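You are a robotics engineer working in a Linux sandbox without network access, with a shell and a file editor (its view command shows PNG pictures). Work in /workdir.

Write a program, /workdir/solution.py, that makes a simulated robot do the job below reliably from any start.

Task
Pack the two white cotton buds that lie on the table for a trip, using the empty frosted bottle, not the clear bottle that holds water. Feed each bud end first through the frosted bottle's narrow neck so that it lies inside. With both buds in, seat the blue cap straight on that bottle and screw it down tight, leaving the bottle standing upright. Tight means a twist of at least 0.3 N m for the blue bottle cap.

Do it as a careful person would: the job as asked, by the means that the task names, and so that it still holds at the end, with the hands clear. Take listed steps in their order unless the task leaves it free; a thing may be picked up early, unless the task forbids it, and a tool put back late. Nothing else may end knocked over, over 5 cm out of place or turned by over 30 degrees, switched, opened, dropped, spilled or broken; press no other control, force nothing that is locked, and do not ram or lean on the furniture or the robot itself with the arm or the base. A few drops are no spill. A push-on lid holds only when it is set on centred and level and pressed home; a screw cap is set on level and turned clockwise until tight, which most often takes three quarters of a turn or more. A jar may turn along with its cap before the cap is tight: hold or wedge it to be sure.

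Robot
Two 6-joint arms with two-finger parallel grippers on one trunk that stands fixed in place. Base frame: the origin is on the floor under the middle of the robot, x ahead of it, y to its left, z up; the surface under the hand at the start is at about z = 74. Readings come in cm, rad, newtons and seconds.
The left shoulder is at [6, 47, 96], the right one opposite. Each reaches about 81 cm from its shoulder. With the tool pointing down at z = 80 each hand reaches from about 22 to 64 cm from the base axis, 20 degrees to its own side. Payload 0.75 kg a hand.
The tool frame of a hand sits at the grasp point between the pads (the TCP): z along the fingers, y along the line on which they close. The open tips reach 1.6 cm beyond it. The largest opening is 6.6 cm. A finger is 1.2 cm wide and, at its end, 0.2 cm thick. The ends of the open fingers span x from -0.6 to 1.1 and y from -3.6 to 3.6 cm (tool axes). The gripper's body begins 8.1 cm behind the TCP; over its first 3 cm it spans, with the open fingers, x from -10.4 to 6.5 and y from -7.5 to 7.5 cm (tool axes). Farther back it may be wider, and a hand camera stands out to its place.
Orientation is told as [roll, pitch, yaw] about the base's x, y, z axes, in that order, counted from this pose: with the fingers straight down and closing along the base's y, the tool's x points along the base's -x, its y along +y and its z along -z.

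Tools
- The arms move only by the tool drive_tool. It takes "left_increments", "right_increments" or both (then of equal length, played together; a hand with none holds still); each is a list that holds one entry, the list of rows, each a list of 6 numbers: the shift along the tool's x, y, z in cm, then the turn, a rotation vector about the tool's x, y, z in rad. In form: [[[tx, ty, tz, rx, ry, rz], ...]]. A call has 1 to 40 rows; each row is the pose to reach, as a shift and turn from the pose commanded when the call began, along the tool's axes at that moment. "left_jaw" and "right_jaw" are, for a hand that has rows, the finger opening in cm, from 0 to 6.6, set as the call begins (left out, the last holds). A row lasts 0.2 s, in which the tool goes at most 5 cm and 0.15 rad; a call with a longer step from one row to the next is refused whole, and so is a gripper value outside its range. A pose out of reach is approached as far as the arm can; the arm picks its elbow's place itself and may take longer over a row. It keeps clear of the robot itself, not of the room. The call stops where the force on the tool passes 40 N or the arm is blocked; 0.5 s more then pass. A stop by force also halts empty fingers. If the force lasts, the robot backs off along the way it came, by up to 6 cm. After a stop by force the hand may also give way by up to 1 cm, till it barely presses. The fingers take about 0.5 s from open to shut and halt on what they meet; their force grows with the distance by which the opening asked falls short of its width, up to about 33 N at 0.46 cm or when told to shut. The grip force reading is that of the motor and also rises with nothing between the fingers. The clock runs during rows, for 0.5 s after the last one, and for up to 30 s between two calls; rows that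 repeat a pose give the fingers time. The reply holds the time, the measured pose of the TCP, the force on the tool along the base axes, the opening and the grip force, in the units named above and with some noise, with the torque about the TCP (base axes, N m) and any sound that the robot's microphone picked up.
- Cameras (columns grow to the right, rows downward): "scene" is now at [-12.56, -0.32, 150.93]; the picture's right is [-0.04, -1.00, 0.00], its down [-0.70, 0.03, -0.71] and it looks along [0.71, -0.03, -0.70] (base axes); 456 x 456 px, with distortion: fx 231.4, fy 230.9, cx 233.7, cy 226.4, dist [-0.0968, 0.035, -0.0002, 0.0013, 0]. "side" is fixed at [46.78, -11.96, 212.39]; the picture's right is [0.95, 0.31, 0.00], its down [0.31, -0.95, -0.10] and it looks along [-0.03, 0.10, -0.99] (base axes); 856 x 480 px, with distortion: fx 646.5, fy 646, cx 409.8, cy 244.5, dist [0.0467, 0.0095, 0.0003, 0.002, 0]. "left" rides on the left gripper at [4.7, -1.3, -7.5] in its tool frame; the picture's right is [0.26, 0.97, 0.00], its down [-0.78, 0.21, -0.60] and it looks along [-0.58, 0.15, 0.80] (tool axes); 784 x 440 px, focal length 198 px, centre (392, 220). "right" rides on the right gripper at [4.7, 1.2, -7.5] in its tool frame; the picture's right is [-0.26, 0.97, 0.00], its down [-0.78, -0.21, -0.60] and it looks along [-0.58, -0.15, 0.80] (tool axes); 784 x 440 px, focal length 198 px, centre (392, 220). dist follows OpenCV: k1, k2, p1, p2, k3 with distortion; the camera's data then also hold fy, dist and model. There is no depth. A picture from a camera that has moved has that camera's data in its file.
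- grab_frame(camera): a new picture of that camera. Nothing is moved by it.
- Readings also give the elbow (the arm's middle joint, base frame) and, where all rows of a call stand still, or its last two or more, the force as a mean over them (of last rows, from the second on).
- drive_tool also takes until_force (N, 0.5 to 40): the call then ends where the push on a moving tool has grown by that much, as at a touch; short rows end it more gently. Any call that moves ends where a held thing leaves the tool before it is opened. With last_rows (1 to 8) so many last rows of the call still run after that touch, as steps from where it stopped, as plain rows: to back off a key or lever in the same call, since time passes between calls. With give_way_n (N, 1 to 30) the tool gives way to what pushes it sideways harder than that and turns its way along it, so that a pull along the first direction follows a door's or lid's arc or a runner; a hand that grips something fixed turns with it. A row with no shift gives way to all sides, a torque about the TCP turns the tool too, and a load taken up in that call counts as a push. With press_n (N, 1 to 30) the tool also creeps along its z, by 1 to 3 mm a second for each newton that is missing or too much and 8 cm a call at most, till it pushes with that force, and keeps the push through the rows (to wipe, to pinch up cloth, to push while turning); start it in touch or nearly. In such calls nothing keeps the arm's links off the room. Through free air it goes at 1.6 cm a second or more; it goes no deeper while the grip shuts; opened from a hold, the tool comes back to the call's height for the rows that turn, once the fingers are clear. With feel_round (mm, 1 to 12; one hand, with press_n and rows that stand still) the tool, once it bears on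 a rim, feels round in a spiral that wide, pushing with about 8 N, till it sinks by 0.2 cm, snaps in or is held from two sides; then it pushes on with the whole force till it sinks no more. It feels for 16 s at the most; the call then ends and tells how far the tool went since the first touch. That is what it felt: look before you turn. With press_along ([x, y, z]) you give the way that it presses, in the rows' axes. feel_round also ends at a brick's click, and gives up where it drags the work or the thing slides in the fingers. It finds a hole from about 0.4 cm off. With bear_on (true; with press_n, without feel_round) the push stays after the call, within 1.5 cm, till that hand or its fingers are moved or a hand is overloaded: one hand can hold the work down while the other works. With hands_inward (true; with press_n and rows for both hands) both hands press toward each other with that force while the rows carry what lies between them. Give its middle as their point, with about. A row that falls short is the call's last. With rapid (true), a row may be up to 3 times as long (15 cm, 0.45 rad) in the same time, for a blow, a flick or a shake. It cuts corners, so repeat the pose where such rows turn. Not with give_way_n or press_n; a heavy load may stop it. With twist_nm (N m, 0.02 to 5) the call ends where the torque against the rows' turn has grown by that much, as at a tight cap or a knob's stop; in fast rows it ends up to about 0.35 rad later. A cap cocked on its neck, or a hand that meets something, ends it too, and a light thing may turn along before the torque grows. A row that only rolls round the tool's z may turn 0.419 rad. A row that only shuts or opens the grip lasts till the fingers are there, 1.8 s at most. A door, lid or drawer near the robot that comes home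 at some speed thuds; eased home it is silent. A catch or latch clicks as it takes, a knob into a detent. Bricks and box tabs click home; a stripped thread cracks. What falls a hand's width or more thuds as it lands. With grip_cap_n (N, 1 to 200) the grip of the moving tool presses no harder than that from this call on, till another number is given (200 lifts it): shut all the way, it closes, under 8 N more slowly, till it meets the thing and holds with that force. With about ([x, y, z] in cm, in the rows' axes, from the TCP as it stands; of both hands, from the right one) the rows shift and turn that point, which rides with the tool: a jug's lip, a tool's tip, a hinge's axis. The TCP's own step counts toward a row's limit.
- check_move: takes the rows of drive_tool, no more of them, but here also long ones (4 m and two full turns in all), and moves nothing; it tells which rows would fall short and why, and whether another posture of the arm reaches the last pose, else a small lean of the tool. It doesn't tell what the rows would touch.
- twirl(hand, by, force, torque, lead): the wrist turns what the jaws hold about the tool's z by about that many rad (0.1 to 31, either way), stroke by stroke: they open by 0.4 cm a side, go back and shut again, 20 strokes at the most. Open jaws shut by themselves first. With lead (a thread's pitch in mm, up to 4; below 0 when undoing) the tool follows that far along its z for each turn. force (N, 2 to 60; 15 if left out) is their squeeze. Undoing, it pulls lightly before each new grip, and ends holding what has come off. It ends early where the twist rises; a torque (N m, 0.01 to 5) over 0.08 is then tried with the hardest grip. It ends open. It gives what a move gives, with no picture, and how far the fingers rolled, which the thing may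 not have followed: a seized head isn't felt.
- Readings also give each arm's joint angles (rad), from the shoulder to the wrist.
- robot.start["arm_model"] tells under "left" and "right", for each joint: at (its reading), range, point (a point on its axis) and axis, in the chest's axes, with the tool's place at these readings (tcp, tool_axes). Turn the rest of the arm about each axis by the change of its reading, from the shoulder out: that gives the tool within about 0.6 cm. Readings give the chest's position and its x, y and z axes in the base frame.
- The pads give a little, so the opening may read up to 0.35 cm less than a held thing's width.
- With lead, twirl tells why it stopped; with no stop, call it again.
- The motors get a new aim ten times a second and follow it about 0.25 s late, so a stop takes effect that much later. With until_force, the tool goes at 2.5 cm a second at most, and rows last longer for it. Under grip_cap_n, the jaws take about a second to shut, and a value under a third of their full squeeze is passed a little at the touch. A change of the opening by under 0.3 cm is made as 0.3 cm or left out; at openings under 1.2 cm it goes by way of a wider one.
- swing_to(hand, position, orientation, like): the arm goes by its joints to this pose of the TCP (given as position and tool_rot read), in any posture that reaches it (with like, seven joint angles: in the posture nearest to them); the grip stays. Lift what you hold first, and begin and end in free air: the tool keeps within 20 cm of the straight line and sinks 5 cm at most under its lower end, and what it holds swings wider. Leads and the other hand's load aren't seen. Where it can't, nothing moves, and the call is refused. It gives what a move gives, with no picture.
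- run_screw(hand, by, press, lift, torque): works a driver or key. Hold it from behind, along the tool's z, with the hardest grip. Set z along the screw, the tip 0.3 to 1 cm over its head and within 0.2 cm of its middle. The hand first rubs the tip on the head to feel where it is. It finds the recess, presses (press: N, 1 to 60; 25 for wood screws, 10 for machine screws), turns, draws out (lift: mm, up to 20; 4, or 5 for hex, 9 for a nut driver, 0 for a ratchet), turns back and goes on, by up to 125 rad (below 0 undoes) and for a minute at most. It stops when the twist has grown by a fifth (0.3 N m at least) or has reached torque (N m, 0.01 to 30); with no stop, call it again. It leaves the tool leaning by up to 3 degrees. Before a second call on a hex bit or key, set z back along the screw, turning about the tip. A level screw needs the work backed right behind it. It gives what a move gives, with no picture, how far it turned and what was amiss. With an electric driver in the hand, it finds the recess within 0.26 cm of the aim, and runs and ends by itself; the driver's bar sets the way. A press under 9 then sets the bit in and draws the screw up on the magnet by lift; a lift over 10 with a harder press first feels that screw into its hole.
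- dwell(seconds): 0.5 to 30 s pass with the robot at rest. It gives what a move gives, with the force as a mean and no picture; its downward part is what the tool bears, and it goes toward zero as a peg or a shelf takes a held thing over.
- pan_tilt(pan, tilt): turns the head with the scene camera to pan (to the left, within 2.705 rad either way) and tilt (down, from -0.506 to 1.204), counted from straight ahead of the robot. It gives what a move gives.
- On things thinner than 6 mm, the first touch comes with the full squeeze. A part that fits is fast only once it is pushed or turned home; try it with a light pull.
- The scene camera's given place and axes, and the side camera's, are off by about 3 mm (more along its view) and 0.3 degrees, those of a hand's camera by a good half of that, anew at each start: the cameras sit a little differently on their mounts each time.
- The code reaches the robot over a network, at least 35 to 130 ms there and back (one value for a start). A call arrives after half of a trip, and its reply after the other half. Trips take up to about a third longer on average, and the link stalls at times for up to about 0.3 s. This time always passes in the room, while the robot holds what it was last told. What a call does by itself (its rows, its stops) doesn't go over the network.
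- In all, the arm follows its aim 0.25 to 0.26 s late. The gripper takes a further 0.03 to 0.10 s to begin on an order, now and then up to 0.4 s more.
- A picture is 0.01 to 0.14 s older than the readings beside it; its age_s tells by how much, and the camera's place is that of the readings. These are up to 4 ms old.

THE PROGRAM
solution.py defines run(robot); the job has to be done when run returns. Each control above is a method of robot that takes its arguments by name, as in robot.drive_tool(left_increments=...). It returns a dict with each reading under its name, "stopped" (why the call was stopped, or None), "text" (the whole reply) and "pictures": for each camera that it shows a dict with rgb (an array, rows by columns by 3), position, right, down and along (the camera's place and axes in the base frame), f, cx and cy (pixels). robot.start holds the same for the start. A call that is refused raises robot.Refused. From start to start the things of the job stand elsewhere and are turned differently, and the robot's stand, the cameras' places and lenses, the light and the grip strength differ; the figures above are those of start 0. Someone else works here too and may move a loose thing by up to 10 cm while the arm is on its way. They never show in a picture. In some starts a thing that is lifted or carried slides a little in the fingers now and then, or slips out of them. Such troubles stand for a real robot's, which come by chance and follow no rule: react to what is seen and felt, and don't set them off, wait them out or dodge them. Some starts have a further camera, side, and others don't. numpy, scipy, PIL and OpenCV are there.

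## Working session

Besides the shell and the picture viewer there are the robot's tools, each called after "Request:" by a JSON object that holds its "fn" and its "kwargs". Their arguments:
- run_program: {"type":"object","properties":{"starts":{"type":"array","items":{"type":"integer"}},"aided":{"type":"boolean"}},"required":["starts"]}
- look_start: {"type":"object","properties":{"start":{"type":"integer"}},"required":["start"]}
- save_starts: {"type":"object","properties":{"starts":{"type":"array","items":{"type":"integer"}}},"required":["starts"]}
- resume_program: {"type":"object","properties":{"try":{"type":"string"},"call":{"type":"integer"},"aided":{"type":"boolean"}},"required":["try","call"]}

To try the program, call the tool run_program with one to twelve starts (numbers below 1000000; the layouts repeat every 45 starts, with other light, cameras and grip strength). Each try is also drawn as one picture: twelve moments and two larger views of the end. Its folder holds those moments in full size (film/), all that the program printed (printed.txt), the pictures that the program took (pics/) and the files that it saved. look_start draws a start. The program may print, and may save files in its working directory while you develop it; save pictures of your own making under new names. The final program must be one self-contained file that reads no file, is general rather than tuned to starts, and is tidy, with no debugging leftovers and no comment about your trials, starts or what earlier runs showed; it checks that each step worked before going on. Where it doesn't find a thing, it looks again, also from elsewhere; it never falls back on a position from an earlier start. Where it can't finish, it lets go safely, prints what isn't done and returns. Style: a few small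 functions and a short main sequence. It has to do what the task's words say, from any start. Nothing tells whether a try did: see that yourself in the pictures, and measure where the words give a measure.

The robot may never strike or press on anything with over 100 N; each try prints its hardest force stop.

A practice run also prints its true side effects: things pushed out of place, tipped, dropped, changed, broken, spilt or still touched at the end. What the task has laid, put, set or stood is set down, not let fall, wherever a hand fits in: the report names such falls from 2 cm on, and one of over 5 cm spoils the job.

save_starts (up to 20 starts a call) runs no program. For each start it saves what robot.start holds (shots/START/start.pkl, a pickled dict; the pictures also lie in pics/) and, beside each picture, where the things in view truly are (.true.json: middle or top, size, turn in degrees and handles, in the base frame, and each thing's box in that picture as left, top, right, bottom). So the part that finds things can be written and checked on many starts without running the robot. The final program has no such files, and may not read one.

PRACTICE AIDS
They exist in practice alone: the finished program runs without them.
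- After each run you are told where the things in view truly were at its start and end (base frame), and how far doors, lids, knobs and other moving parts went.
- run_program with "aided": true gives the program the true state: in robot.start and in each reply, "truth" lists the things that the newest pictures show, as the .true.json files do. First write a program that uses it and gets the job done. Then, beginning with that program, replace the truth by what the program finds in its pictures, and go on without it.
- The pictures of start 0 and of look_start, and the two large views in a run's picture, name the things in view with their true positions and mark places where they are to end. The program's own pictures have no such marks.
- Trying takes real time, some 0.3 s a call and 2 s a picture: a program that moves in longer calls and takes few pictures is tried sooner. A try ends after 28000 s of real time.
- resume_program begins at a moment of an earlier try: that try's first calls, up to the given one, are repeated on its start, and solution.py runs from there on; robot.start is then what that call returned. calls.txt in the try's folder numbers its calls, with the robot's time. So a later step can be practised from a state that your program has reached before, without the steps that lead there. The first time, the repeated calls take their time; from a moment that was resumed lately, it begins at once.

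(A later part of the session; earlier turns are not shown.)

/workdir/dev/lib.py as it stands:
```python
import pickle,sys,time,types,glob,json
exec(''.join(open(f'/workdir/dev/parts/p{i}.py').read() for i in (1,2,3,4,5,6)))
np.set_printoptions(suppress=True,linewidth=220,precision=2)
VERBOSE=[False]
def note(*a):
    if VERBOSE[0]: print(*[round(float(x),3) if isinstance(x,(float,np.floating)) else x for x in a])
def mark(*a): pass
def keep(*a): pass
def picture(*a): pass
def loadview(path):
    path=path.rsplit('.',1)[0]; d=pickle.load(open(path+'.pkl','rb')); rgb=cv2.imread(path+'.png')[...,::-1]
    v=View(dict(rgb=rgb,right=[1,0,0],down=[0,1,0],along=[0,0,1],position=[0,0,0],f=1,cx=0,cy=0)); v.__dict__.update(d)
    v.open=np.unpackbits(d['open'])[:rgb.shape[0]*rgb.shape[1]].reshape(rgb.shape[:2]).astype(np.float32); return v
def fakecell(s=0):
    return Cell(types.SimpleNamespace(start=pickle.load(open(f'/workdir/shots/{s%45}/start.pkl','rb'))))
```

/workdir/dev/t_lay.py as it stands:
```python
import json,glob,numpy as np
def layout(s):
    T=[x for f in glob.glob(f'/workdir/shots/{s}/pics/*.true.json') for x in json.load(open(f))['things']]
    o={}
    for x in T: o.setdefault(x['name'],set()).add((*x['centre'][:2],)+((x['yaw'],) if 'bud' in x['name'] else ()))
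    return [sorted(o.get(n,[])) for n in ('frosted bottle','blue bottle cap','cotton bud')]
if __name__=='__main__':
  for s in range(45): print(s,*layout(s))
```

```bash
cd /workdir/dev; cat parts/p5.py | sed -n 330,560p; cat parts/p6.py; cat exp3.py; cat parts/dbg.py; cat build.py
```

```text
        arm.go(over_neck(cell, arm, tip, along, 2.5), 1.0, 0.15)
        view, free = watcher.look(), length(tip - PINCH)
        see_bottle(cell, view, 1.0)
        end, along = find_held_bud(view, thin_changes(view, before), arm.pose, along, 1, 0.7)
        tip = end + along * lack(length(end - PINCH), free)
        miss, way = carry(arm.pose, tip) - cell.bottle, arm.pose[:3, :3] @ along
        note("miss", miss, way)  # DBG
        if length(miss[:2]) < 0.45 and way[2] < -0.97:
            return way
    raise Trouble("the bud could not be brought over the neck")


def feed_bud(cell, bud):
    """Pick the bud up, lower it end first into the neck and let it slide in."""
    make_room(cell, bud, bud_grasps(cell, bud))
    arm, tip, along = pick_bud(cell, bud)
    way = aim_bud(cell, arm, tip, along)
    try:
        arm.line(shifted(arm.pose, (carry(arm.pose, PINCH)[2] - TABLE - RIM - 1.8) * way), 0.6)
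    except Trouble:
        if arm.opening > 0.15:      # else the bud has slid down by itself; check_table looks for one beside
            raise
    see_bottle(cell, cell.other(arm).look(), 0.6)
    arm.grip(2.0)
    del cell.holding[arm]
    cell.other(arm).look()  # DBG
    cell.other(arm).park()
    arm.park()


def pack_bud(cell):
    locate_bottle(cell)
    bud = cell.search(lambda view: next_bud(cell, view), "a cotton bud")
    cell.tried.append(bud[:3, 3])
    feed_bud(cell, bud)


def check_table(cell):
    """Make sure from two sides that no bud lies round the bottle, and pack one that does."""
    locate_bottle(cell)
    views = [cell.overview(), watch_bottle(cell, cell.right)]
    cell.park()
    strays = [bud for bud in (next_bud(cell, view, cell.bottle, 22) for view in views) if bud is not None]
    if strays:
        cell.tried.append(strays[0][:3, 3])
        feed_bud(cell, strays[0])
        check_table(cell)


# ---------------------------------------------------------------- the cap

SEAT_SPIN = -2.1                        # the hand's spin as the cap is set on: far back, for a long first stroke


def cap_grasps(cell, cap):
    """The right hand's grasps from straight above or, where it has none, leaning ones to fetch the cap with."""
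    place, right = cap[:3, 3], cell.right
    upright = [(0, right, right.facing(place + CAP_GRIP * UP, 0, spin)) for spin in np.arange(-7, 8) * 0.39]
    leaning = [(10 * lean, arm, arm.facing(place + 1.1 * UP, lean) @ pose([-0.2, 0, -1.0]))
               for arm in cell.arms for lean in (0.15, 0.3, 0.5, 0.7)]
    return reachable(upright) or reachable(leaning)


def pick_cap(cell, cap):
    arm, tool, cap = hover(cell, cap, cap_grasps, find_cap)
    arm.go(tool @ pose([0, 0, -2.5]), 1.0, 0.12)
    again = find_cap(arm.look(), cap[:3, 3])
    if again is None or gap(cap, again)[0] > 0.7:
        raise Trouble("the cap has been moved")
    arm.go(tool, 0.5, 0.08)
    opening = arm.grip(0, 9, grip_cap_n=200)
    note("cap grip", opening, arm.reading("finger_force"), arm.pose[:3, 3] - tool[:3, 3])  # DBG
    if abs(opening - 3.4) > 0.4:
        raise Trouble("the fingers did not shut on the cap")
    cell.holding[arm] = tool
    arm.line(arm.above(tool, 6), 0.8)
    return arm


def bring_nearer(cell, arm, cap, view):
    """Set the held cap down at a free place where the right hand gets straight over it."""
    places, room, _ = free_places(cell, [view], cap, [])
    cost = (0.05 * length(places - cap) + 10 * lack(room, 4) + lack(length(places - cell.bottle), 18)
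            + 3 * lack(54, cell.right.distance(places)) + 3 * lack(arm.distance(cap), arm.distance(places)))
    for place in places[np.argsort(cost)[:2000:10]]:
        tool = pose(place, turn((arm.toward(place) - arm.toward(cap)) * UP)) @ pose(-cap) @ cell.holding[arm]
        if best_grasp(cell, reachable([(0, arm, tool)])):
            cell.holding[arm] = tool
            break
    set_down(cell, arm)


def set_down(cell, arm):
    """Set what a hand holds on the table and let go of it."""
    tool = cell.holding[arm]
    if tool[2, 2] > -0.6:
        arm.line(shifted(tool, (arm.pose[2, 3] - tool[2, 3]) * UP), 1.2)
    else:
        arm.travel(shifted(tool, 2 * UP))
    arm.line(tool, 0.4)
    release(cell, arm, min(arm.opening + 2, OPEN))


def take_cap(cell):
    """Get the cap into the right hand, level; one that lies too far for that is brought nearer first."""
    for _ in range(3):
        cap = cell.search(find_cap, "the blue cap")
        make_room(cell, cap, cap_grasps(cell, cap))
        view = cell.overview()
        arm = pick_cap(cell, cap)
        if cell.holding[arm][2, 2] < -0.999:
            return
        bring_nearer(cell, arm, cap[:3, 3], view)
    raise Trouble("the cap could not be brought into reach")


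def over_bottle(cell, height, cap=(0, 0, CAP_GRIP)):
    """The right hand's pose with the lower edge of the cap at this height, on the bottle's axis."""
    return cell.right.facing(cell.bottle + height * UP, 0, SEAT_SPIN) @ pose(np.negative(cap))


def hold_bottle(cell):
    """Hold the bottle down on the table with the left hand, while the right one waits near by."""
    left, right = cell.arms
    right.rise()
    right.line(right.above(shifted(over_bottle(cell, RIM), -15 * heading(right.toward(cell.bottle)))))
    watch_bottle(cell, left)
    grip_bottle(cell, left)
    left.line(shifted(left.pose, -0.4 * UP), 0.2)


def lower_cap(arm, rim):
    """Lower the cap onto the neck, circling gently while it rests on the rim; tells whether it went on."""
    seat = shifted(rim, -0.5 * UP)
    arm.line(seat, 0.15)
    for radius in (0.15, 0.3, 0.45, 0.6):
        note("down", radius, arm.pose[:3, 3] - rim[:3, 3], arm.reading("wrist_force"))  # DBG
        if arm.pose[2, 3] < seat[2, 3] + 0.22:
            break
        arm.follow([shifted(seat, radius * heading(angle)) for angle in np.linspace(0, 2 * np.pi, 14)] + [seat])
    arm.nudge(roll=-0.6, rows=15, press_n=5)
    note("pressed", arm.pose[:3, 3] - rim[:3, 3], arm.reading("wrist_force"))  # DBG
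    arm.look()  # DBG
    return arm.pose[2, 3] < rim[2, 3] - 0.5


def seat_cap(cell):
    """Centre the cap over the neck by the hand's camera and set it on."""
    arm = cell.right
    for _ in range(3):
        arm.line(over_bottle(cell, RIM + 4) @ pose([-4.7, -1.2, 0]), 2.0)
        view = arm.look()
        cell.bottle, cap = find_ring(view, cell.bottle), find_held_cap(view)
        arm.line(over_bottle(cell, RIM + 1.5, cap), 1.0)
        for _ in range(2):
            arm.go(over_bottle(cell, RIM + 0.6, cap), 0.3, 0.06)
            cell.bottle = find_ring_under(arm.look(), cell.bottle, cap)
        if lower_cap(arm, over_bottle(cell, RIM, cap)):
            del cell.holding[arm]
            return
        arm.nudge(ahead=-4, rows=8)
    raise Trouble("the cap did not go onto the neck")


def stroke(arm):
    """Turn the cap clockwise as far as the wrist goes, by small steps once it resists; tells whether it is tight."""
    while arm.joints[5] < 2.4:
        room, twists = 2.5 - arm.joints[5], []
        if not arm.nudge(roll=room, rows=int(np.clip(room / 0.13, 2, 40)), press_n=4, twist_nm=0.3)["stopped"]:
            break
        while arm.joints[5] < 2.85 and len(twists) < 40 and (len(twists) < 6 or max(twists[-4:]) > 0.2):
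            arm.nudge(roll=0.03, rows=2)
            twists.append(arm.reading("wrist_torque")[2])
            note("twist", arm.joints[5], twists[-1])  # DBG
            if twists[-1] > TIGHT + 0.18 or sum(twist > TIGHT for twist in twists) >= 6:
                return True
        if len(twists) == 40:
            break
    return False


def screw_cap(arm):
    """Screw the cap down, stroke by stroke, and let go of it."""
    for _ in range(4):
        arm.nudge(jaw=0, grip_cap_n=200)
        if abs(arm.opening - 3.4) > 0.4:
            raise Trouble("the fingers did not shut on the cap")
        tight = stroke(arm)
        note("stroke", tight, arm.height - CAP_GRIP, arm.joints[5], arm.reading("wrist_torque"))  # DBG
        arm.look()  # DBG
        arm.nudge(roll=-0.03 * tight, rows=2)
        arm.nudge(jaw=5.6)
        if tight:
            arm.nudge(ahead=-4, jaw=OPEN)
            return
        arm.nudge(roll=-3.0, rows=12)
    raise Trouble("the cap did not come up tight")


def close_bottle(cell):
    """Seat the cap, unless it is on already, and screw it tight while the left hand holds the bottle."""
    left, right = cell.arms
    locate_bottle(cell)
    sitting = find_cap_on(watch_bottle(cell, right), cell.bottle)
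    if sitting is None:
        take_cap(cell)
        hold_bottle(cell)
        seat_cap(cell)
    else:
        hold_bottle(cell)
        right.travel(over_bottle(cell, RIM + 2), OPEN)
        right.go(over_bottle(cell, sitting[0] + 0.15), 0.5, 0.12)
    screw_cap(right)
    right.park()
    release(cell, left)
    sitting = find_cap_on(watch_bottle(cell, right), cell.bottle)
    right.park()
    if sitting is None or not sitting[1] or sitting[0] > RIM - 0.8:
        raise Trouble("the cap does not sit straight and fully down")


# ---------------------------------------------------------------- the job

STEPS = [(calibrate, "calibrating the arms"), (pack_bud, "packing the first bud"),
         (pack_bud, "packing the second bud"), (check_table, "checking that no bud is left out"),
         (close_bottle, "screwing the cap on"), (return_bottle, "putting the bottle back")]


def let_go(cell):
    """Set down what the hands hold, open them and take them clear."""
    for arm in (cell.right, cell.left):
        if arm not in cell.holding or arm.opening < 0.15:
            release(cell, arm)
        elif cell.holding[arm][2, 2] < -0.6:
            arm.rise()
    for arm in list(cell.holding):
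        set_down(cell, arm)


def attempt(cell, step, tries):
    """Do a step, starting it afresh with empty hands when it goes wrong; tells whether it worked."""
    for _ in range(tries):
        try:
            step(cell)
            return True
        except (Trouble, ArithmeticError, LookupError, ValueError, cv2.error) as trouble:
            note("TROUBLE", trouble, "" if isinstance(trouble, Trouble) else traceback.format_exc())  # DBG
            print(trouble)
            if step is not let_go and not attempt(cell, let_go, 4):
                break
    return False


def run(robot):
    cell = Cell(robot)
    for i, (step, _) in enumerate(STEPS):
        note("STEP", _)  # DBG
        if not attempt(cell, step, 7):
            print("Not done:", ", ".join(name for _, name in STEPS[i:]))
            return
    print("Both buds are in the bottle and the cap is tight.")

CONFIG = [(6, 0, 0), (6, 0.3, 0), (3, 0, 0), (6, 0.42, 0), (200, 0, 0), (6, 0, 0.6), (12, 0, 0), (6, 0.3, 0.5), (6, 0, 0)]
def trial(cell, force, tilt, lean):
    global PINCH_FORCE, bud_grasps
    PINCH_FORCE = force
    def bud_grasps(cell, bud):
        G = []
        for way, t, arm in itertools.product((bud[:3, 0], -bud[:3, 0]), (tilt, -tilt), cell.arms):
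            tool = aim(bud[:3, 3] - 1.8 * way, bearing(way), lean, np.pi)
            tool = pose(tool[:3, 3], turn(t * way) @ tool[:3, :3]) @ pose(-PINCH)
            G.append((-5 * tool[:3, 2] @ heading(arm.toward(bud[:3, 3])) + 0.05 * arm.distance(bud[:3, 3]), arm, tool))
        return reachable(G)
    def finder(view):
        buds = [b for b in find_buds(cell.without_bottle(view)) if b[1, 3] < 42 and best_grasp(cell, bud_grasps(cell, b))]
        return buds[0] if buds else None
    bud = cell.search(finder, "bud")
    arm, tip, along = pick_bud(cell, bud)
    w = arm.opening
    level = arm.polar(0.6, 42, 26, LEVEL - lean)
    arm.travel(level); arm.link.call("dwell", seconds=6); arm.go(arm.polar(0.6, 47, 25, LEVEL - lean), 1.0, 0.15); arm.line(shifted(arm.pose, -5 * UP), 0.6)
    out = "ok %.2f %.2f F%.1f" % (w, arm.opening, arm.reading("finger_force"))
    set_down(cell, arm)
    return out
def run(robot):
    cell = Cell(robot); calibrate(cell); locate_bottle(cell)
    for c in CONFIG:
        note("STEP", c)
        try: out = trial(cell, *c)
        except Trouble as t:
            out = str(t)[-22:]; note("TROUBLE", t); attempt(cell, let_go, 3)
        note("RESULT", c, out)


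# ---- development wrapper
import pickle, traceback, os, time
np.set_printoptions(suppress=True, linewidth=250, precision=2)
_S = {"clock": 0, "n": 0, "calls": 0, "log": []}
def note(*a):
    with open("log.txt", "a") as f:
        print("%6.1f #%d" % (_S["clock"], _S["calls"]), *[round(float(x), 3) if isinstance(x, (float, np.floating)) else x for x in a], file=f)
def keep(view, name):
    _S["n"] += 1; view.tag = "%03d_%s" % (_S["n"], name); os.makedirs("v", exist_ok=True)
    cv2.imwrite("v/%s.png" % view.tag, view.rgb[..., ::-1])
    pickle.dump({k: (v > 0.5 if k == "open" else v) for k, v in view.__dict__.items() if k not in ("rgb", "wood", "grain", "white", "pale", "blue")} | {"truth": _S.get("truth"), "open": np.packbits(view.open > 0.5)}, open("v/%s.pkl" % view.tag, "wb"))
    note("view", view.tag, *["%s %s" % (t["name"].split()[-1], t["centre"]) + (" t%s" % t["tilt"] if t.get("tilt") else "") + (" y%s" % t["yaw"] if "cap" in t["name"] or "bottle" in t["name"] else "") for t in sorted(_S.get("truth") or [], key=lambda t: t["name"]) if t["name"] in ("cotton bud", "frosted bottle", "blue bottle cap")])
def mark(view, name, points):
    with open("marks.txt", "a") as f:
        print(getattr(view, "tag", "x"), name, *np.round(view.project(np.array(points)).ravel(), 2), file=f)
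def picture(name, image):
    cv2.imwrite("%s_%d.png" % (name, _S["n"]), np.asarray(image, np.uint8))
class _Spy:
    def __init__(s, r): s.r, s.start, s.Refused = r, r.start, r.Refused
    def __getattr__(s, n):
        def f(**k):
            _S["calls"] += 1
            r = getattr(s.r, n)(**k)
            _S["clock"] = r.get("clock", _S["clock"])
            t = r.get("truth")
            if n == "grab_frame": _S["truth"] = t.get("things") if isinstance(t, dict) else t
            _S["log"].append((n, k, {a: b for a, b in r.items() if a != "pictures"}))
            extra = [l for l in r["text"].split("\n") if l and not l.startswith(("left_", "right_", "chest", "head", "clock", "taken")) and "allow" not in l]
            if r.get("stopped") or extra: note("  >>", n, r.get("stopped"), extra)
            return r
        return f
_run = run
def run(robot):
    t = time.time()
    try:
        _run(_Spy(robot))
    except Exception:
        note(traceback.format_exc()); print(traceback.format_exc()[-500:])
    note("END", time.time() - t)
    pickle.dump(_S["log"], open("log.pkl", "wb"))
import sys
s=''.join(open(f'/workdir/dev/parts/p{i}.py').read() for i in (1,2,3,4,5,6))
if 'final' in sys.argv: s=''.join(l for l in s.splitlines(True) if '# DBG' not in l)
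else: s+=open('/workdir/dev/parts/dbg.py').read()
compile(s,'solution.py','exec'); open('/workdir/solution.py','w').write(s); print(len(s.splitlines()),'lines')
```

```bash
cd /workdir; for s in 54 64 65 75 77 89; do echo == $s; grep -n -B6 "TROUBLE.*after the stop" runs/013_start$s/log.txt | grep -v "view\|settle" | cut -c1-260 | head -16; done
```

```text
== 54
248- 547.3 #265 line left [44.87 20.47 94.12] err [-0.01  0.19 -0.24] 0.01 q [ 0.63  0.38  2.38 -0.09 -1.17  0.02]
249- 549.3 #266 line left [ 44.87  20.66 103.  ] err [-0.1   0.03 -0.08] 0.003 q [ 0.63  0.07  2.36 -0.1  -0.84  0.03]
250- 554.9 #267 line left [ 50.22  34.64 103.  ] err [-0.07  0.08  0.1 ] 0.005 q [ 0.31  0.38  1.15 -0.09  1.62 -1.52]
251- 558.7 #268 line left [50.22 34.64 77.6 ] err [ 0.08 -0.02  0.04] 0.003 q [ 0.31  0.66  1.58 -0.1   0.92 -1.51]
252- 561.1 #269 line left [50.22 34.64 75.6 ] err [-0.05 -0.06  0.23] 0.001 q [ 0.31  0.7   1.58 -0.09  0.88 -1.51]
253- 561.9 #270   >> drive_tool stopped in row 1 (left hand): the force on the tool passed its limit at 40 N (the readings are from after the stop); the commanded pose is now the measured one ['stops so far: 1, the hardest at 40 N', 'stopped in row 1 (left han
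254: 561.9 #270 TROUBLE the left arm fell short: stopped in row 1 (left hand): the force on the tool passed its limit at 40 N (the readings are from after the stop)
== 64
60- 142.9 #81 bud? [37.18 33.52 74.23] [0.87 0.49 0.  ] 0.634 7.65
61- 142.9 #81 hover left 0.106 0.009 [38.73 34.85 75.54] [ 0.14 -0.26 -0.96] [0.24 0.4  2.26 0.64 0.38 0.06]
62- 146.2 #82 line left [38.52 35.23 76.97] err [-0.09 -0.08 -0.09] 0.005 q [0.23 0.35 2.27 0.58 0.41 0.1 ]
65- 151.4 #86   >> drive_tool stopped in row 9 (left hand): the force on the tool passed its limit at 40 N (the readings are from after the stop); the commanded pose is now the measured one ['stops so far: 1, the hardest at 40 N', 'stopped in row 9 (left hand)
66: 151.4 #86 TROUBLE the left arm fell short: stopped in row 9 (left hand): the force on the tool passed its limit at 40 N (the readings are from after the stop)
--
155- 248.5 #132   >> drive_tool None ['stops so far: 1, the hardest at 40 N']
157- 249.7 #133   >> dwell None ['stops so far: 1, the hardest at 40 N']
159- 252.1 #135   >> drive_tool stopped in row 9 (left hand): the force on the tool passed its limit at 40 N (the readings are from after the stop); the commanded pose is now the measured one ['stops so far: 2, the hardest at 40 N', 'stopped in row 9 (left han
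160: 252.1 #135 TROUBLE the left arm fell short: stopped in row 9 (left hand): the force on the tool passed its limit at 40 N (the readings are from after the stop)
== 65
230- 532.2 #255 bud? [38.15 24.95 74.23] [-0.98  0.19  0.  ] 0.752 7.55
231- 532.2 #255 bud? [35.05 32.35 74.23] [-0.3   0.95  0.  ] 0.15 4.05
232- 532.2 #255 hover left 0.082 0.012 [35.63 25.77 75.29] [ 0.42 -0.35 -0.84] [ 0.59  0.42  2.46 -0.2  -0.29 -2.47]
233- 534.7 #256 line left [35.   26.29 76.54] err [-0.06  0.06  0.01] 0.005 q [ 0.58  0.36  2.49 -0.23 -0.26 -2.44]
235- 538.0 #259   >> drive_tool stopped in row 8 (left hand): the force on the tool passed its limit at 44 N (the readings are from after the stop); the commanded pose is now the measured one ['stops so far: 1, the hardest at 44 N', 'stopped in row 8 (left han
236: 538.0 #259 TROUBLE the left arm fell short: stopped in row 8 (left hand): the force on the tool passed its limit at 44 N (the readings are from after the stop)
== 75
237- 516.6 #253 bud? [39.45 39.86 74.23] [-0.98  0.21  0.  ] 0.758 7.65
238- 516.6 #253 hover left 0.203 0.01 [36.94 40.72 75.29] [ 0.42 -0.35 -0.84] [ 0.01  0.38  2.62 -0.93 -0.55 -2.42]
239- 519.3 #254 line left [36.32 41.25 76.54] err [-0.15 -0.03 -0.1 ] 0.006 q [-0.02  0.32  2.65 -1.01 -0.53 -2.36]
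242- 523.8 #258   >> drive_tool stopped in row 7 (left hand): the force on the tool passed its limit at 48 N (the readings are from after the stop); the commanded pose is now the measured one ['stops so far: 1, the hardest at 48 N', 'stopped in row 7 (left han
243: 523.8 #258 TROUBLE the left arm fell short: stopped in row 7 (left hand): the force on the tool passed its limit at 48 N (the readings are from after the stop)
244- 525.4 #259   >> drive_tool None ['stops so far: 1, the hardest at 48 N']
245- 526.4 #260   >> drive_tool stopped in row 1 (left hand): the force on the tool passed its limit at 48 N (the readings are from after the stop); the commanded pose is now the measured one ['stops so far: 2, the hardest at 48 N', 'stopped in row 1 (left han
246: 526.4 #260 TROUBLE the left arm fell short: stopped in row 1 (left hand): the force on the tool passed its limit at 48 N (the readings are from after the stop) 
== 77
126- 308.1 #145 bud? [30.83 22.3  74.23] [0.24 0.97 0.  ] 0.756 7.55
127- 308.1 #145 hover left 0.206 0.005 [29.8  20.5  75.48] [ 0.4  -0.1  -0.91] [ 0.99  0.4   2.32 -1.21  0.29  0.38]
128- 310.8 #146 line left [29.21 20.64 76.85] err [-0.05 -0.12 -0.01] 0.005 q [ 1.    0.35  2.34 -1.1   0.3   0.28]
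131- 316.0 #150   >> drive_tool stopped in row 9 (left hand): the force on the tool passed its limit at 44 N (the readings are from after the stop); the commanded pose is now the measured one ['stops so far: 1, the hardest at 44 N', 'stopped in row 9 (left han
132: 316.0 #150 TROUBLE the left arm fell short: stopped in row 9 (left hand): the force on the tool passed its limit at 44 N (the readings are from after the stop)
== 89
140- 305.5 #160 bud? [40.5  27.92 74.23] [0.81 0.59 0.  ] 0.568 7.55
141- 305.5 #160 hover left 0.338 0.011 [41.79 29.55 75.48] [ 0.24 -0.33 -0.91] [0.36 0.48 2.16 0.94 0.31 0.06]
142- 308.3 #161 line left [41.43 30.04 76.85] err [-0.01  0.04 -0.04] 0.006 q [0.35 0.43 2.18 0.86 0.33 0.13]
144- 311.7 #164   >> drive_tool stopped in row 9 (left hand): the force on the tool passed its limit at 40 N (the readings are from after the stop); the commanded pose is now the measured one ['stops so far: 1, the hardest at 40 N', 'stopped in row 9 (left han
145: 311.7 #164 TROUBLE the left arm fell short: stopped in row 9 (left hand): the force on the tool passed its limit at 40 N (the readings are from after the stop)
--
359- 563.1 #274 line left [37.19 26.68 76.54] err [ 0.01  0.16 -0.13] 0.006 q [ 0.82  0.44  2.27 -1.48  0.48 -0.29]
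360- 564.5 #275   >> drive_tool None ['stops so far: 1, the hardest at 40 N']
362- 565.6 #276   >> dwell None ['stops so far: 1, the hardest at 40 N']
364- 567.9 #278   >> drive_tool stopped in row 9 (left hand): the force on the tool passed its limit at 40 N (the readings are from after the stop); the commanded pose is now the measured one ['stops so far: 2, the hardest at 40 N', 'stopped in row 9 (left han
365: 567.9 #278 TROUBLE the left arm fell short: stopped in row 9 (left hand): the force on the tool passed its limit at 40 N (the readings are from after the stop)
```

```bash
cd /workdir; sed -n '/RESULT (200/,$p' runs/013_start66/log.txt | grep -v settle | cut -c1-260 | head -50
```

```text
 342.3 #184 RESULT (200, 0, 0) ld thing left the tool
 342.3 #184 STEP (6, 0, 0.6)
 342.3 #185 view 034_scene bud [53.7, 15.6, 74.2] bud [49.5, 23.1, 74.2] t120 bottle [46.5, 2.4, 82.1] y2.0
 342.3 #185 bud? [48.43 24.06 74.23] [-0.73  0.68  0.  ] 0.241 4.75
 349.8 #186 line left [ 44.4   27.86 103.  ] err [ 0.09  0.08 -0.12] 0.003 q [ 0.37 -0.07  1.88  0.27  0.82  2.63]
 353.4 #187 line left [44.4  27.86 80.61] err [-0.05 -0.05 -0.05] 0.006 q [0.37 0.36 2.19 1.37 0.24 1.44]
 354.5 #189 view 035_left cap [40.0, 1.0, 74.8] y-180.0 bud [53.7, 15.6, 74.2] bud [49.5, 23.1, 74.2] t120 bottle [46.5, 2.4, 82.1] y2.0
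 354.5 #189 bud? [53.7  15.7  74.23] [-0.05  1.    0.  ] 0.737 7.65
 354.5 #189 bud? [49.47 23.22 74.23] [-0.76  0.65  0.  ] 0.685 7.55
 354.5 #189 hover left 0.459 0.039 [47.39 25.01 75.25] [ 0.43 -0.37 -0.83] [ 0.43  0.58  2.04 -0.61 -0.11 -2.78]
 369.6 #191 line left [46.74 25.56 76.49] err [ 0.23  0.49 -0.14] 0.12 q [ 0.46  0.53  2.11 -0.34 -0.12 -3.04]
 374.6 #195   >> drive_tool None ['left hand out of reach, approached as far as the arm can: row 1 (row 1: joint 6 at its end (1 is at the shoulder); short by 0.4 cm and 0.07 rad)']
 374.6 #195 TROUBLE the left arm fell short: out of reach
 378.4 #198 TROUBLE drive_tool was refused: row 1 steps farther than a row can; nothing moved 
 381.7 #201 TROUBLE drive_tool was refused: row 1 steps farther than a row can; nothing moved 
 385.0 #204 TROUBLE drive_tool was refused: row 1 steps farther than a row can; nothing moved 
 385.0 #204 RESULT (6, 0, 0.6) ll short: out of reach
 385.0 #204 STEP (12, 0, 0)
 385.0 #205 TROUBLE drive_tool was refused: row 1 steps farther than a row can; nothing moved
 388.4 #208 TROUBLE drive_tool was refused: row 1 steps farther than a row can; nothing moved 
 391.8 #211 TROUBLE drive_tool was refused: row 1 steps farther than a row can; nothing moved 
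 395.1 #214 TROUBLE drive_tool was refused: row 1 steps farther than a row can; nothing moved 
 395.1 #214 RESULT (12, 0, 0) row can; nothing moved
 395.1 #214 STEP (6, 0.3, 0.5)
 395.1 #215 TROUBLE drive_tool was refused: row 1 steps farther than a row can; nothing moved
 398.5 #218 TROUBLE drive_tool was refused: row 1 steps farther than a row can; nothing moved 
 401.8 #221 TROUBLE drive_tool was refused: row 1 steps farther than a row can; nothing moved 
 405.1 #224 TROUBLE drive_tool was refused: row 1 steps farther than a row can; nothing moved 
 405.1 #224 RESULT (6, 0.3, 0.5) row can; nothing moved
 405.1 #224 STEP (6, 0, 0)
 405.1 #225 TROUBLE drive_tool was refused: row 1 steps farther than a row can; nothing moved
 408.5 #228 TROUBLE drive_tool was refused: row 1 steps farther than a row can; nothing moved 
 411.8 #231 TROUBLE drive_tool was refused: row 1 steps farther than a row can; nothing moved 
 415.2 #234 TROUBLE drive_tool was refused: row 1 steps farther than a row can; nothing moved 
 415.2 #234 RESULT (6, 0, 0) row can; nothing moved
 415.2 #234 END 377.624
```

```bash
cd /workdir/dev; python build.py; cat t_plan.py; OMP_NUM_THREADS=1 timeout 560 python t_plan.py 2>&1 | cut -c1-200
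```

```text
1414 lines
from lib import *
from t_lay import layout
cell=fakecell()
for s in range(45):
    B,C,U=layout(s); cell.bottle=np.array([*B[0],74.]); t=time.time(); out=[]
    for u in U:
        bud=pose([*u[:2],74.23],turn(np.radians(u[2])*UP)); G=bud_grasps(cell,bud)
        b=cell.bottle; cell.bottle=np.array([0,0,74.]); g=best_grasp(cell,G); cell.bottle=b
        if g is None or g[1][2,2]>-.999:
            out.append(None if g is None else '%s lean%.2f tilt%.2f skew%.2f q2 %.2f'%(g[0].name[0],np.arcsin(abs(g[1][:3,2]@bud[:3,0])),np.arcsin(abs(g[1][2,1])),np.arcsin(abs(g[1][:3,1]@bud[:3,0])),g[0].solve(g[1])[2]))
    for c in C:
        g=cap_grasps(cell,pose([*c,74.]))
        if not g or g[0][2][2,2]>-.999: out.append(('cap',len(g)))
    if out: print(s,out,round(time.time()-t,1))
0 ['r lean0.20 tilt0.00 skew0.00 q2 0.92'] 0.3
1 ['l lean0.50 tilt0.00 skew0.00 q2 0.96', 'l lean0.49 tilt0.15 skew0.22 q2 0.88'] 0.2
2 ['l lean0.00 tilt0.15 skew0.00 q2 0.91', ('cap', 5)] 0.2
7 ['r lean0.20 tilt0.00 skew0.00 q2 1.01'] 0.2
16 ['r lean0.50 tilt0.00 skew0.00 q2 0.99', 'l lean0.60 tilt0.00 skew0.00 q2 0.91'] 0.2
18 ['r lean0.00 tilt0.15 skew0.00 q2 0.92'] 0.2
21 [('cap', 8)] 0.2
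25 ['l lean0.60 tilt0.00 skew0.00 q2 1.05'] 0.2
```

```bash
cd /workdir/dev; cat lg; ./lg 012_start46 'view|hover|TROUBLE|pinched|STEP' 190 | head -70
```

```text
#!/bin/bash
# lg RUN [grep-pattern]
sed -n '/STEP packing the first/,$p' /workdir/runs/$1/log.txt | sed -e 's/  */ /g' -e 's/, 74.2\]/]/g' -e 's/; the commanded pose.*//' | grep -E "${2:-.}" | cut -c1-${3:-170}
 49.6 #42 STEP packing the first bud
 49.6 #43 view 014_scene bud [54.5, -0.5] bud [58.2, 8.7] bottle [49.0, -9.7, 82.1] y-31.0
 49.6 #44 view 015_scene bud [54.5, -0.5] bud [58.2, 8.7] bottle [49.0, -9.7, 82.1] y-31.0
 49.6 #45 view 016_scene bud [54.5, -0.5] bud [58.2, 8.7] bottle [49.0, -9.7, 82.1] y-31.0
 49.6 #46 view 017_scene bud [54.5, -0.5] bud [58.2, 8.7] bottle [49.0, -9.7, 82.1] y-31.0
 66.5 #49 view 018_right cap [53.4, -18.0, 74.8] y-180.0 bud [54.5, -0.5] bud [58.2, 8.7] bottle [49.0, -9.7, 82.1] y-31.0
 76.5 #54 view 019_scene cap [53.4, -18.0, 74.8] y-180.0 bud [54.5, -0.5] bud [58.2, 8.7] bottle [49.0, -9.7, 82.1] y-31.0
 82.1 #58 view 020_scene cap [53.4, -18.0, 74.8] y-180.0 bud [54.5, -0.5] bud [58.2, 8.7] bottle [49.0, -9.7, 82.1] y-31.0
 104.1 #68 view 021_scene bud [54.5, -0.5] bud [58.2, 8.7] bottle [40.9, -8.5, 82.2] y-27.0
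 115.6 #72 view 022_left cap [53.4, -18.0, 74.8] y-180.0 bud [54.5, -0.5] bud [58.2, 8.7] bottle [40.9, -8.5, 82.2] y-27.0
 115.6 #72 hover left 0.371 0.011 [52.87 1.03 75.25] [ 0.3 -0.48 -0.83] [0.7 1.01 1.07 0.4 0.53 2.6 ]
 119.3 #75 view 023_left cap [53.4, -18.0, 74.8] y-180.0 bud [54.5, -0.5] bud [58.2, 8.7] bottle [40.9, -8.5, 82.2] y-27.0
 123.5 #77 pinched [ 0.1 -0.28 0.05] 0.38 33.1
 127.1 #80 view 024_left cap [53.4, -18.0, 74.8] y-180.0 bud [54.3, -0.2, 77.7] t1 bud [58.2, 8.7] bottle [40.9, -8.5, 82.2] y-27.0
 144.1 #86 view 025_right cap [53.4, -18.0, 74.8] y-180.0 bud [37.6, -3.4, 96.6] t90 bud [58.2, 8.7] bottle [40.9, -8.5, 82.2] y-27.0
 146.8 #87 TROUBLE the left arm fell short: stopped in row 7 (left hand): the held thing left the tool 
 160.7 #95 view 026_scene
 160.7 #96 view 027_scene
 174.4 #100 view 028_right
 174.4 #100 hover right 0.177 0.006 [31.29 -2.39 75.45] [ 0.32 -0.13 -0.94] [ 1.17 0.85 1.32 -0.36 1.04 -1.33]
 178.0 #103 view 029_right
 182.5 #105 pinched [ 0.34 -0.01 0.06] 0.38 32.7
 185.9 #108 view 030_right cap [53.4, -18.0, 74.8] y-180.0 bud [32.9, -3.0, 77.4] t179 bud [58.2, 8.7] bottle [40.9, -8.5, 82.1] y-27.0
 202.5 #114 view 031_left cap [53.4, -18.0, 74.8] y-180.0 bud [36.7, -13.0, 96.8] t90 bud [58.2, 8.7] bottle [40.9, -8.5, 82.1] y-27.0
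 213.4 #122 view 032_left cap [53.4, -18.0, 74.8] y-180.0 bud [40.9, -8.7, 96.9] t90 bud [58.2, 8.7] bottle [40.9, -8.5, 82.1] y-27.0
 218.3 #125 view 033_left cap [53.4, -18.0, 74.8] y-180.0 bud [41.2, -8.4, 90.5] t90 bud [58.2, 8.7] bottle [40.9, -8.5, 82.1] y-27.0
 221.4 #128 view 034_left cap [53.4, -18.0, 74.8] y-180.0 bud [39.8, -8.1, 77.9] t79 bud [58.2, 8.7] bottle [40.9, -8.5, 82.1] y-27.0
 231.2 #132 STEP packing the second bud
 231.2 #133 view 035_scene bud [39.8, -8.1, 77.9] t79 bud [58.2, 8.7] bottle [40.9, -8.5, 82.1] y-27.0
 231.2 #134 view 036_scene bud [39.8, -8.1, 77.9] t79 bud [58.2, 8.7] bottle [40.9, -8.5, 82.1] y-27.0
 244.3 #138 view 037_left cap [53.4, -18.0, 74.8] y-180.0 bud [39.8, -8.1, 77.9] t79 bud [58.2, 8.7] bottle [40.9, -8.5, 82.1] y-27.0
 244.3 #138 hover left 0.152 0.016 [56.07 7.19 75.48] [ 0.23 -0.33 -0.91] [ 0.6 1.03 0.96 0.24 0.79 -2.01]
 248.0 #141 view 038_left cap [53.4, -18.0, 74.8] y-180.0 bud [39.8, -8.1, 77.9] t79 bud [58.2, 8.7] bottle [40.9, -8.5, 82.1] y-27.0
 252.2 #143 pinched [ 0.2 -0.24 0.23] 0.0 24.3
 252.2 #143 TROUBLE the fingers did not shut on the bud 
 261.6 #148 view 039_scene bud [39.8, -8.1, 77.9] t79 bud [58.5, 8.3] bottle [40.9, -8.5, 82.1] y-27.0
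 261.6 #149 view 040_scene bud [39.8, -8.1, 77.9] t79 bud [58.5, 8.3] bottle [40.9, -8.5, 82.1] y-27.0
 270.4 #153 view 041_right cap [53.4, -18.0, 74.8] y-180.0 bud [39.8, -8.1, 77.9] t79 bud [58.5, 8.3] bottle [40.9, -8.5, 82.1] y-27.0
 270.4 #153 TROUBLE the thing to pick is not where it was seen 
 278.6 #158 view 042_scene bud [39.8, -8.1, 77.9] t79 bud [58.5, 8.3] bottle [40.9, -8.5, 82.1] y-27.0
 278.6 #159 view 043_scene bud [39.8, -8.1, 77.9] t79 bud [58.5, 8.3] bottle [40.9, -8.5, 82.1] y-27.0
 281.9 #162 view 044_left bud [39.8, -8.1, 77.9] t79 bud [58.5, 8.3] bottle [40.9, -8.5, 82.1] y-27.0
 285.1 #165 view 045_left bud [39.8, -8.1, 77.9] t79 bud [58.5, 8.3] bottle [40.9, -8.5, 82.1] y-27.0
 299.5 #170 view 046_left cap [53.4, -18.0, 74.8] y-180.0 bud [39.8, -8.1, 77.9] t79 bud [58.5, 8.3] bottle [40.9, -8.5, 82.1] y-27.0
 299.5 #170 hover left 0.179 0.005 [56.35 6.71 75.48] [ 0.24 -0.33 -0.91] [ 0.61 1.05 0.92 0.22 0.81 -1.95]
 307.3 #176 view 047_left cap [53.4, -18.0, 74.8] y-180.0 bud [39.8, -8.1, 77.9] t79 bud [58.5, 8.3] bottle [40.9, -8.5, 82.1] y-27.0
 311.5 #178 pinched [ 0.14 -0.03 -0.17] 0.0 23.9
 311.5 #178 TROUBLE the fingers did not shut on the bud 
 320.5 #183 view 048_scene bud [39.8, -8.1, 77.9] t79 bud [59.4, 7.1] t60 bottle [40.9, -8.5, 82.1] y-27.0
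 320.5 #184 view 049_scene bud [39.8, -8.1, 77.9] t79 bud [59.4, 7.1] t60 bottle [40.9, -8.5, 82.1] y-27.0
 320.5 #184 TROUBLE the thing to pick is out of reach 
 324.6 #187 view 050_scene bud [39.8, -8.1, 77.9] t79 bud [59.4, 7.1] t60 bottle [40.9, -8.5, 82.1] y-27.0
 324.6 #188 view 051_scene bud [39.8, -8.1, 77.9] t79 bud [59.4, 7.1] t60 bottle [40.9, -8.5, 82.1] y-27.0
 327.9 #191 view 052_left bud [39.8, -8.1, 77.9] t79 bud [59.4, 7.1] t60 bottle [40.9, -8.5, 82.1] y-27.0
 331.2 #194 view 053_left bud [39.8, -8.1, 77.9] t79 bud [59.4, 7.1] t60 bottle [40.9, -8.5, 82.1] y-27.0
 334.6 #197 view 054_left cap [53.4, -18.0, 74.8] y-180.0 bud [39.8, -8.1, 77.9] t79 bud [59.4, 7.1] t60 bottle [40.9, -8.5, 82.1] y-27.0
 339.2 #200 view 055_left cap [53.4, -18.0, 74.8] y-180.0 bud [39.8, -8.1, 77.9] t79 bud [59.4, 7.1] t60 bottle [40.9, -8.5, 82.1] y-27.0
 345.0 #204 view 056_right cap [53.4, -18.0, 74.8] y-180.0 bud [39.8, -8.1, 77.9] t79 bud [59.4, 7.1] t60 bottle [40.9, -8.5, 82.1] y-27.0
 348.2 #207 view 057_right cap [53.4, -18.0, 74.8] y-180.0 bud [39.8, -8.1, 77.9] t79 bud [59.4, 7.1] t60 bottle [40.9, -8.5, 82.1] y-27.0
 351.7 #210 view 058_right cap [53.4, -18.0, 74.8] y-180.0 bud [39.8, -8.1, 77.9] t79 bud [59.4, 7.1] t60 bottle [40.9, -8.5, 82.1] y-27.0
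 356.4 #213 view 059_right cap [53.4, -18.0, 74.8] y-180.0 bud [39.8, -8.1, 77.9] t79 bud [59.4, 7.1] t60 bottle [40.9, -8.5, 82.1] y-27.0
 359.9 #214 TROUBLE a cotton bud was not found 
 363.0 #217 view 060_scene bud [39.8, -8.1, 77.9] t79 bud [59.4, 7.1] t60 bottle [40.9, -8.5, 82.1] y-27.0
 363.0 #218 view 061_scene bud [39.8, -8.1, 77.9] t79 bud [59.4, 7.1] t60 bottle [40.9, -8.5, 82.1] y-27.0
 363.0 #218 TROUBLE the thing to pick is out of reach 
 367.4 #221 view 062_scene bud [39.8, -8.1, 77.9] t79 bud [59.4, 7.1] t60 bottle [40.9, -8.5, 82.1] y-27.0
 367.4 #222 view 063_scene bud [39.8, -8.1, 77.9] t79 bud [59.4, 7.1] t60 bottle [40.9, -8.5, 82.1] y-27.0
 367.4 #222 TROUBLE the thing to pick is out of reach 
```

```bash
cd /workdir/dev; ./lg 012_start106 'view|hover|TROUBLE|pinched|STEP' 190 | head -50; cat t_lay.py | head -30
```

```text
 50.7 #42 STEP packing the first bud
 50.7 #43 view 014_scene bud [54.4, -2.8] bud [59.1, 4.9] bottle [68.6, -17.0, 82.1] y150.0
 50.7 #44 view 015_scene bud [54.4, -2.8] bud [59.1, 4.9] bottle [68.6, -17.0, 82.1] y150.0
 50.7 #45 view 016_scene bud [54.4, -2.8] bud [59.1, 4.9] bottle [68.6, -17.0, 82.1] y150.0
 50.7 #46 view 017_scene bud [54.4, -2.8] bud [59.1, 4.9] bottle [68.6, -17.0, 82.1] y150.0
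 67.3 #49 view 018_right cap [54.6, -18.0, 74.8] y-180.0 bud [54.4, -2.8] bud [59.1, 4.9] bottle [68.6, -17.0, 82.1] y150.0
 76.9 #54 view 019_scene cap [54.6, -18.0, 74.8] y-180.0 bud [54.4, -2.8] bud [59.1, 4.9] bottle [68.6, -17.0, 82.1] y150.0
 82.6 #58 view 020_scene cap [54.6, -18.0, 74.8] y-180.0 bud [54.4, -2.8] bud [59.1, 4.9] bottle [68.8, -16.7, 82.1] y156.0
 109.2 #68 view 021_scene bud [54.4, -2.8] bud [59.1, 4.9] bottle [37.6, -4.2, 82.1] y-176.0
 123.6 #73 view 022_right cap [54.6, -18.0, 74.8] y-180.0 bud [54.4, -2.8] bud [59.1, 4.9] bottle [37.6, -4.2, 82.1] y-176.0
 123.6 #73 hover right 8.882 0.26 [56.77 4.2 75.42] [ 0.24 0.38 -0.89] [ 0.74 1.42 0.2 0.17 1.11 -2.31]
 143.7 #80 view 023_left cap [54.6, -18.0, 74.8] y-180.0 bud [54.4, -2.8] bud [59.1, 4.9] bottle [37.6, -4.2, 82.1] y-176.0
 143.7 #80 hover left 0.4 0.004 [55.96 4.74 75.25] [ 0.56 -0.06 -0.83] [ 0.83 1.1 0.9 -0.64 0.75 -2.06]
 147.4 #83 view 024_left cap [54.6, -18.0, 74.8] y-180.0 bud [54.4, -2.8] bud [59.1, 4.9] bottle [37.6, -4.2, 82.1] y-176.0
 151.7 #85 pinched [ 0.12 -0.18 0.02] 0.38 23.9
 155.2 #88 view 025_left cap [54.6, -18.0, 74.8] y-180.0 bud [54.4, -2.8] bud [58.9, 5.1, 77.6] bottle [37.6, -4.2, 82.1] y-176.0
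 171.5 #94 view 026_right cap [54.6, -18.0, 74.8] y-180.0 bud [54.4, -2.8] bud [34.5, 0.8, 96.8] t90 bottle [37.6, -4.2, 82.1] y-176.0
 177.0 #98 view 027_right cap [54.6, -18.0, 74.8] y-180.0 bud [54.4, -2.8] bud [37.6, -4.7, 96.5] t90 bottle [37.6, -4.2, 82.1] y-176.0
 181.6 #102 view 028_right cap [54.6, -18.0, 74.8] y-180.0 bud [54.4, -2.8] bud [37.7, -4.4, 96.6] t85 bottle [37.6, -4.2, 82.1] y-176.0
 186.6 #105 view 029_right cap [54.6, -18.0, 74.8] y-180.0 bud [54.4, -2.8] bud [37.5, -4.1, 90.3] t85 bottle [37.6, -4.2, 82.1] y-176.0
 189.8 #108 view 030_right cap [54.6, -18.0, 74.8] y-180.0 bud [54.4, -2.8] bud [38.2, -5.1, 77.8] t66 bottle [37.6, -4.2, 82.1] y-176.0
 199.9 #112 STEP packing the second bud
 199.9 #113 view 031_scene bud [54.4, -2.8] bud [38.2, -5.1, 77.8] t66 bottle [37.6, -4.2, 82.1] y-176.0
 199.9 #114 view 032_scene bud [54.4, -2.8] bud [38.2, -5.1, 77.8] t66 bottle [37.6, -4.2, 82.1] y-176.0
 215.3 #119 view 033_right cap [54.6, -18.0, 74.8] y-180.0 bud [54.4, -2.8] bud [38.2, -5.1, 77.8] t66 bottle [37.6, -4.2, 82.1] y-176.0
 215.3 #119 hover right 4.901 1.181 [51.62 -8.92 75.42] [-0.35 0.28 -0.89] [0.54 1.42 0.2 0.47 1.71 2.36]
 235.1 #125 view 034_right cap [54.6, -18.0, 74.8] y-180.0 bud [54.4, -2.8] bud [38.2, -5.1, 77.8] t66 bottle [37.6, -4.2, 82.1] y-176.0
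 235.1 #125 hover right 4.365 1.208 [52.05 -3.49 75.53] [ 0.2 0.03 -0.98] [ 0.78 1.39 0.2 -0.08 1.42 -2.52]
 255.0 #131 view 035_right cap [54.6, -18.0, 74.8] y-180.0 bud [54.4, -2.8] bud [38.2, -5.1, 77.8] t66 bottle [37.6, -4.2, 82.1] y-176.0
 255.0 #131 hover right 5.02 1.176 [50.82 -9.16 75.42] [-0.34 0.29 -0.89] [0.54 1.42 0.2 0.48 1.7 2.39]
 255.0 #131 TROUBLE the hand could not be brought over the thing to pick 
 265.5 #136 view 036_scene bud [54.4, -2.8] bud [38.2, -5.1, 77.8] t66 bottle [37.6, -4.2, 82.1] y-176.0
 265.5 #137 view 037_scene bud [54.4, -2.8] bud [38.2, -5.1, 77.8] t66 bottle [37.6, -4.2, 82.1] y-176.0
 268.9 #140 view 038_left bud [54.4, -2.8] bud [38.2, -5.1, 77.8] t66 bottle [37.6, -4.2, 82.1] y-176.0
 272.2 #143 view 039_left bud [54.4, -2.8] bud [38.2, -5.1, 77.8] t66 bottle [37.6, -4.2, 82.1] y-176.0
 275.7 #146 view 040_left cap [54.6, -18.0, 74.8] y-180.0 bud [54.4, -2.8] bud [38.2, -5.1, 77.8] t66 bottle [37.6, -4.2, 82.1] y-176.0
 280.3 #149 view 041_left cap [54.6, -18.0, 74.8] y-180.0 bud [54.4, -2.8] bud [38.2, -5.1, 77.8] t66 bottle [37.6, -4.2, 82.1] y-176.0
 286.1 #153 view 042_right cap [54.6, -18.0, 74.8] y-180.0 bud [54.4, -2.8] bud [38.2, -5.1, 77.8] t66 bottle [37.6, -4.2, 82.1] y-176.0
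 298.3 #158 view 043_left cap [54.6, -18.0, 74.8] y-180.0 bud [54.4, -2.8] bud [38.2, -5.1, 77.8] t66 bottle [37.6, -4.2, 82.1] y-176.0
 298.3 #158 TROUBLE the thing to pick is not where it was seen 
 307.6 #163 view 044_scene bud [54.4, -2.8] bud [38.2, -5.1, 77.8] t66 bottle [37.6, -4.2, 82.1] y-176.0
 307.6 #164 view 045_scene bud [54.4, -2.8] bud [38.2, -5.1, 77.8] t66 bottle [37.6, -4.2, 82.1] y-176.0
 311.1 #167 view 046_left bud [54.4, -2.8] bud [38.2, -5.1, 77.8] t66 bottle [37.6, -4.2, 82.1] y-176.0
 314.2 #170 view 047_left bud [54.4, -2.8] bud [38.2, -5.1, 77.8] t66 bottle [37.6, -4.2, 82.1] y-176.0
 317.6 #173 view 048_left cap [54.6, -18.0, 74.8] y-180.0 bud [54.4, -2.8] bud [38.2, -5.1, 77.8] t66 bottle [37.6, -4.2, 82.1] y-176.0
 322.2 #176 view 049_left cap [54.6, -18.0, 74.8] y-180.0 bud [54.4, -2.8] bud [38.2, -5.1, 77.8] t66 bottle [37.6, -4.2, 82.1] y-176.0
 327.9 #180 view 050_right cap [54.6, -18.0, 74.8] y-180.0 bud [54.4, -2.8] bud [38.2, -5.1, 77.8] t66 bottle [37.6, -4.2, 82.1] y-176.0
 340.0 #185 view 051_left cap [54.6, -18.0, 74.8] y-180.0 bud [54.4, -2.8] bud [38.2, -5.1, 77.8] t66 bottle [37.6, -4.2, 82.1] y-176.0
 340.0 #185 TROUBLE the thing to pick is not where it was seen 
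 349.3 #190 view 052_scene bud [54.4, -2.8] bud [38.2, -5.1, 77.8] t66 bottle [37.6, -4.2, 82.1] y-176.0
import json,glob,numpy as np
def layout(s):
    T=[x for f in glob.glob(f'/workdir/shots/{s}/pics/*.true.json') for x in json.load(open(f))['things']]
    o={}
    for x in T: o.setdefault(x['name'],set()).add((*x['centre'][:2],)+((x['yaw'],) if 'bud' in x['name'] else ()))
    return [sorted(o.get(n,[])) for n in ('frosted bottle','blue bottle cap','cotton bud')]
if __name__=='__main__':
  for s in range(45): print(s,*layout(s))
```

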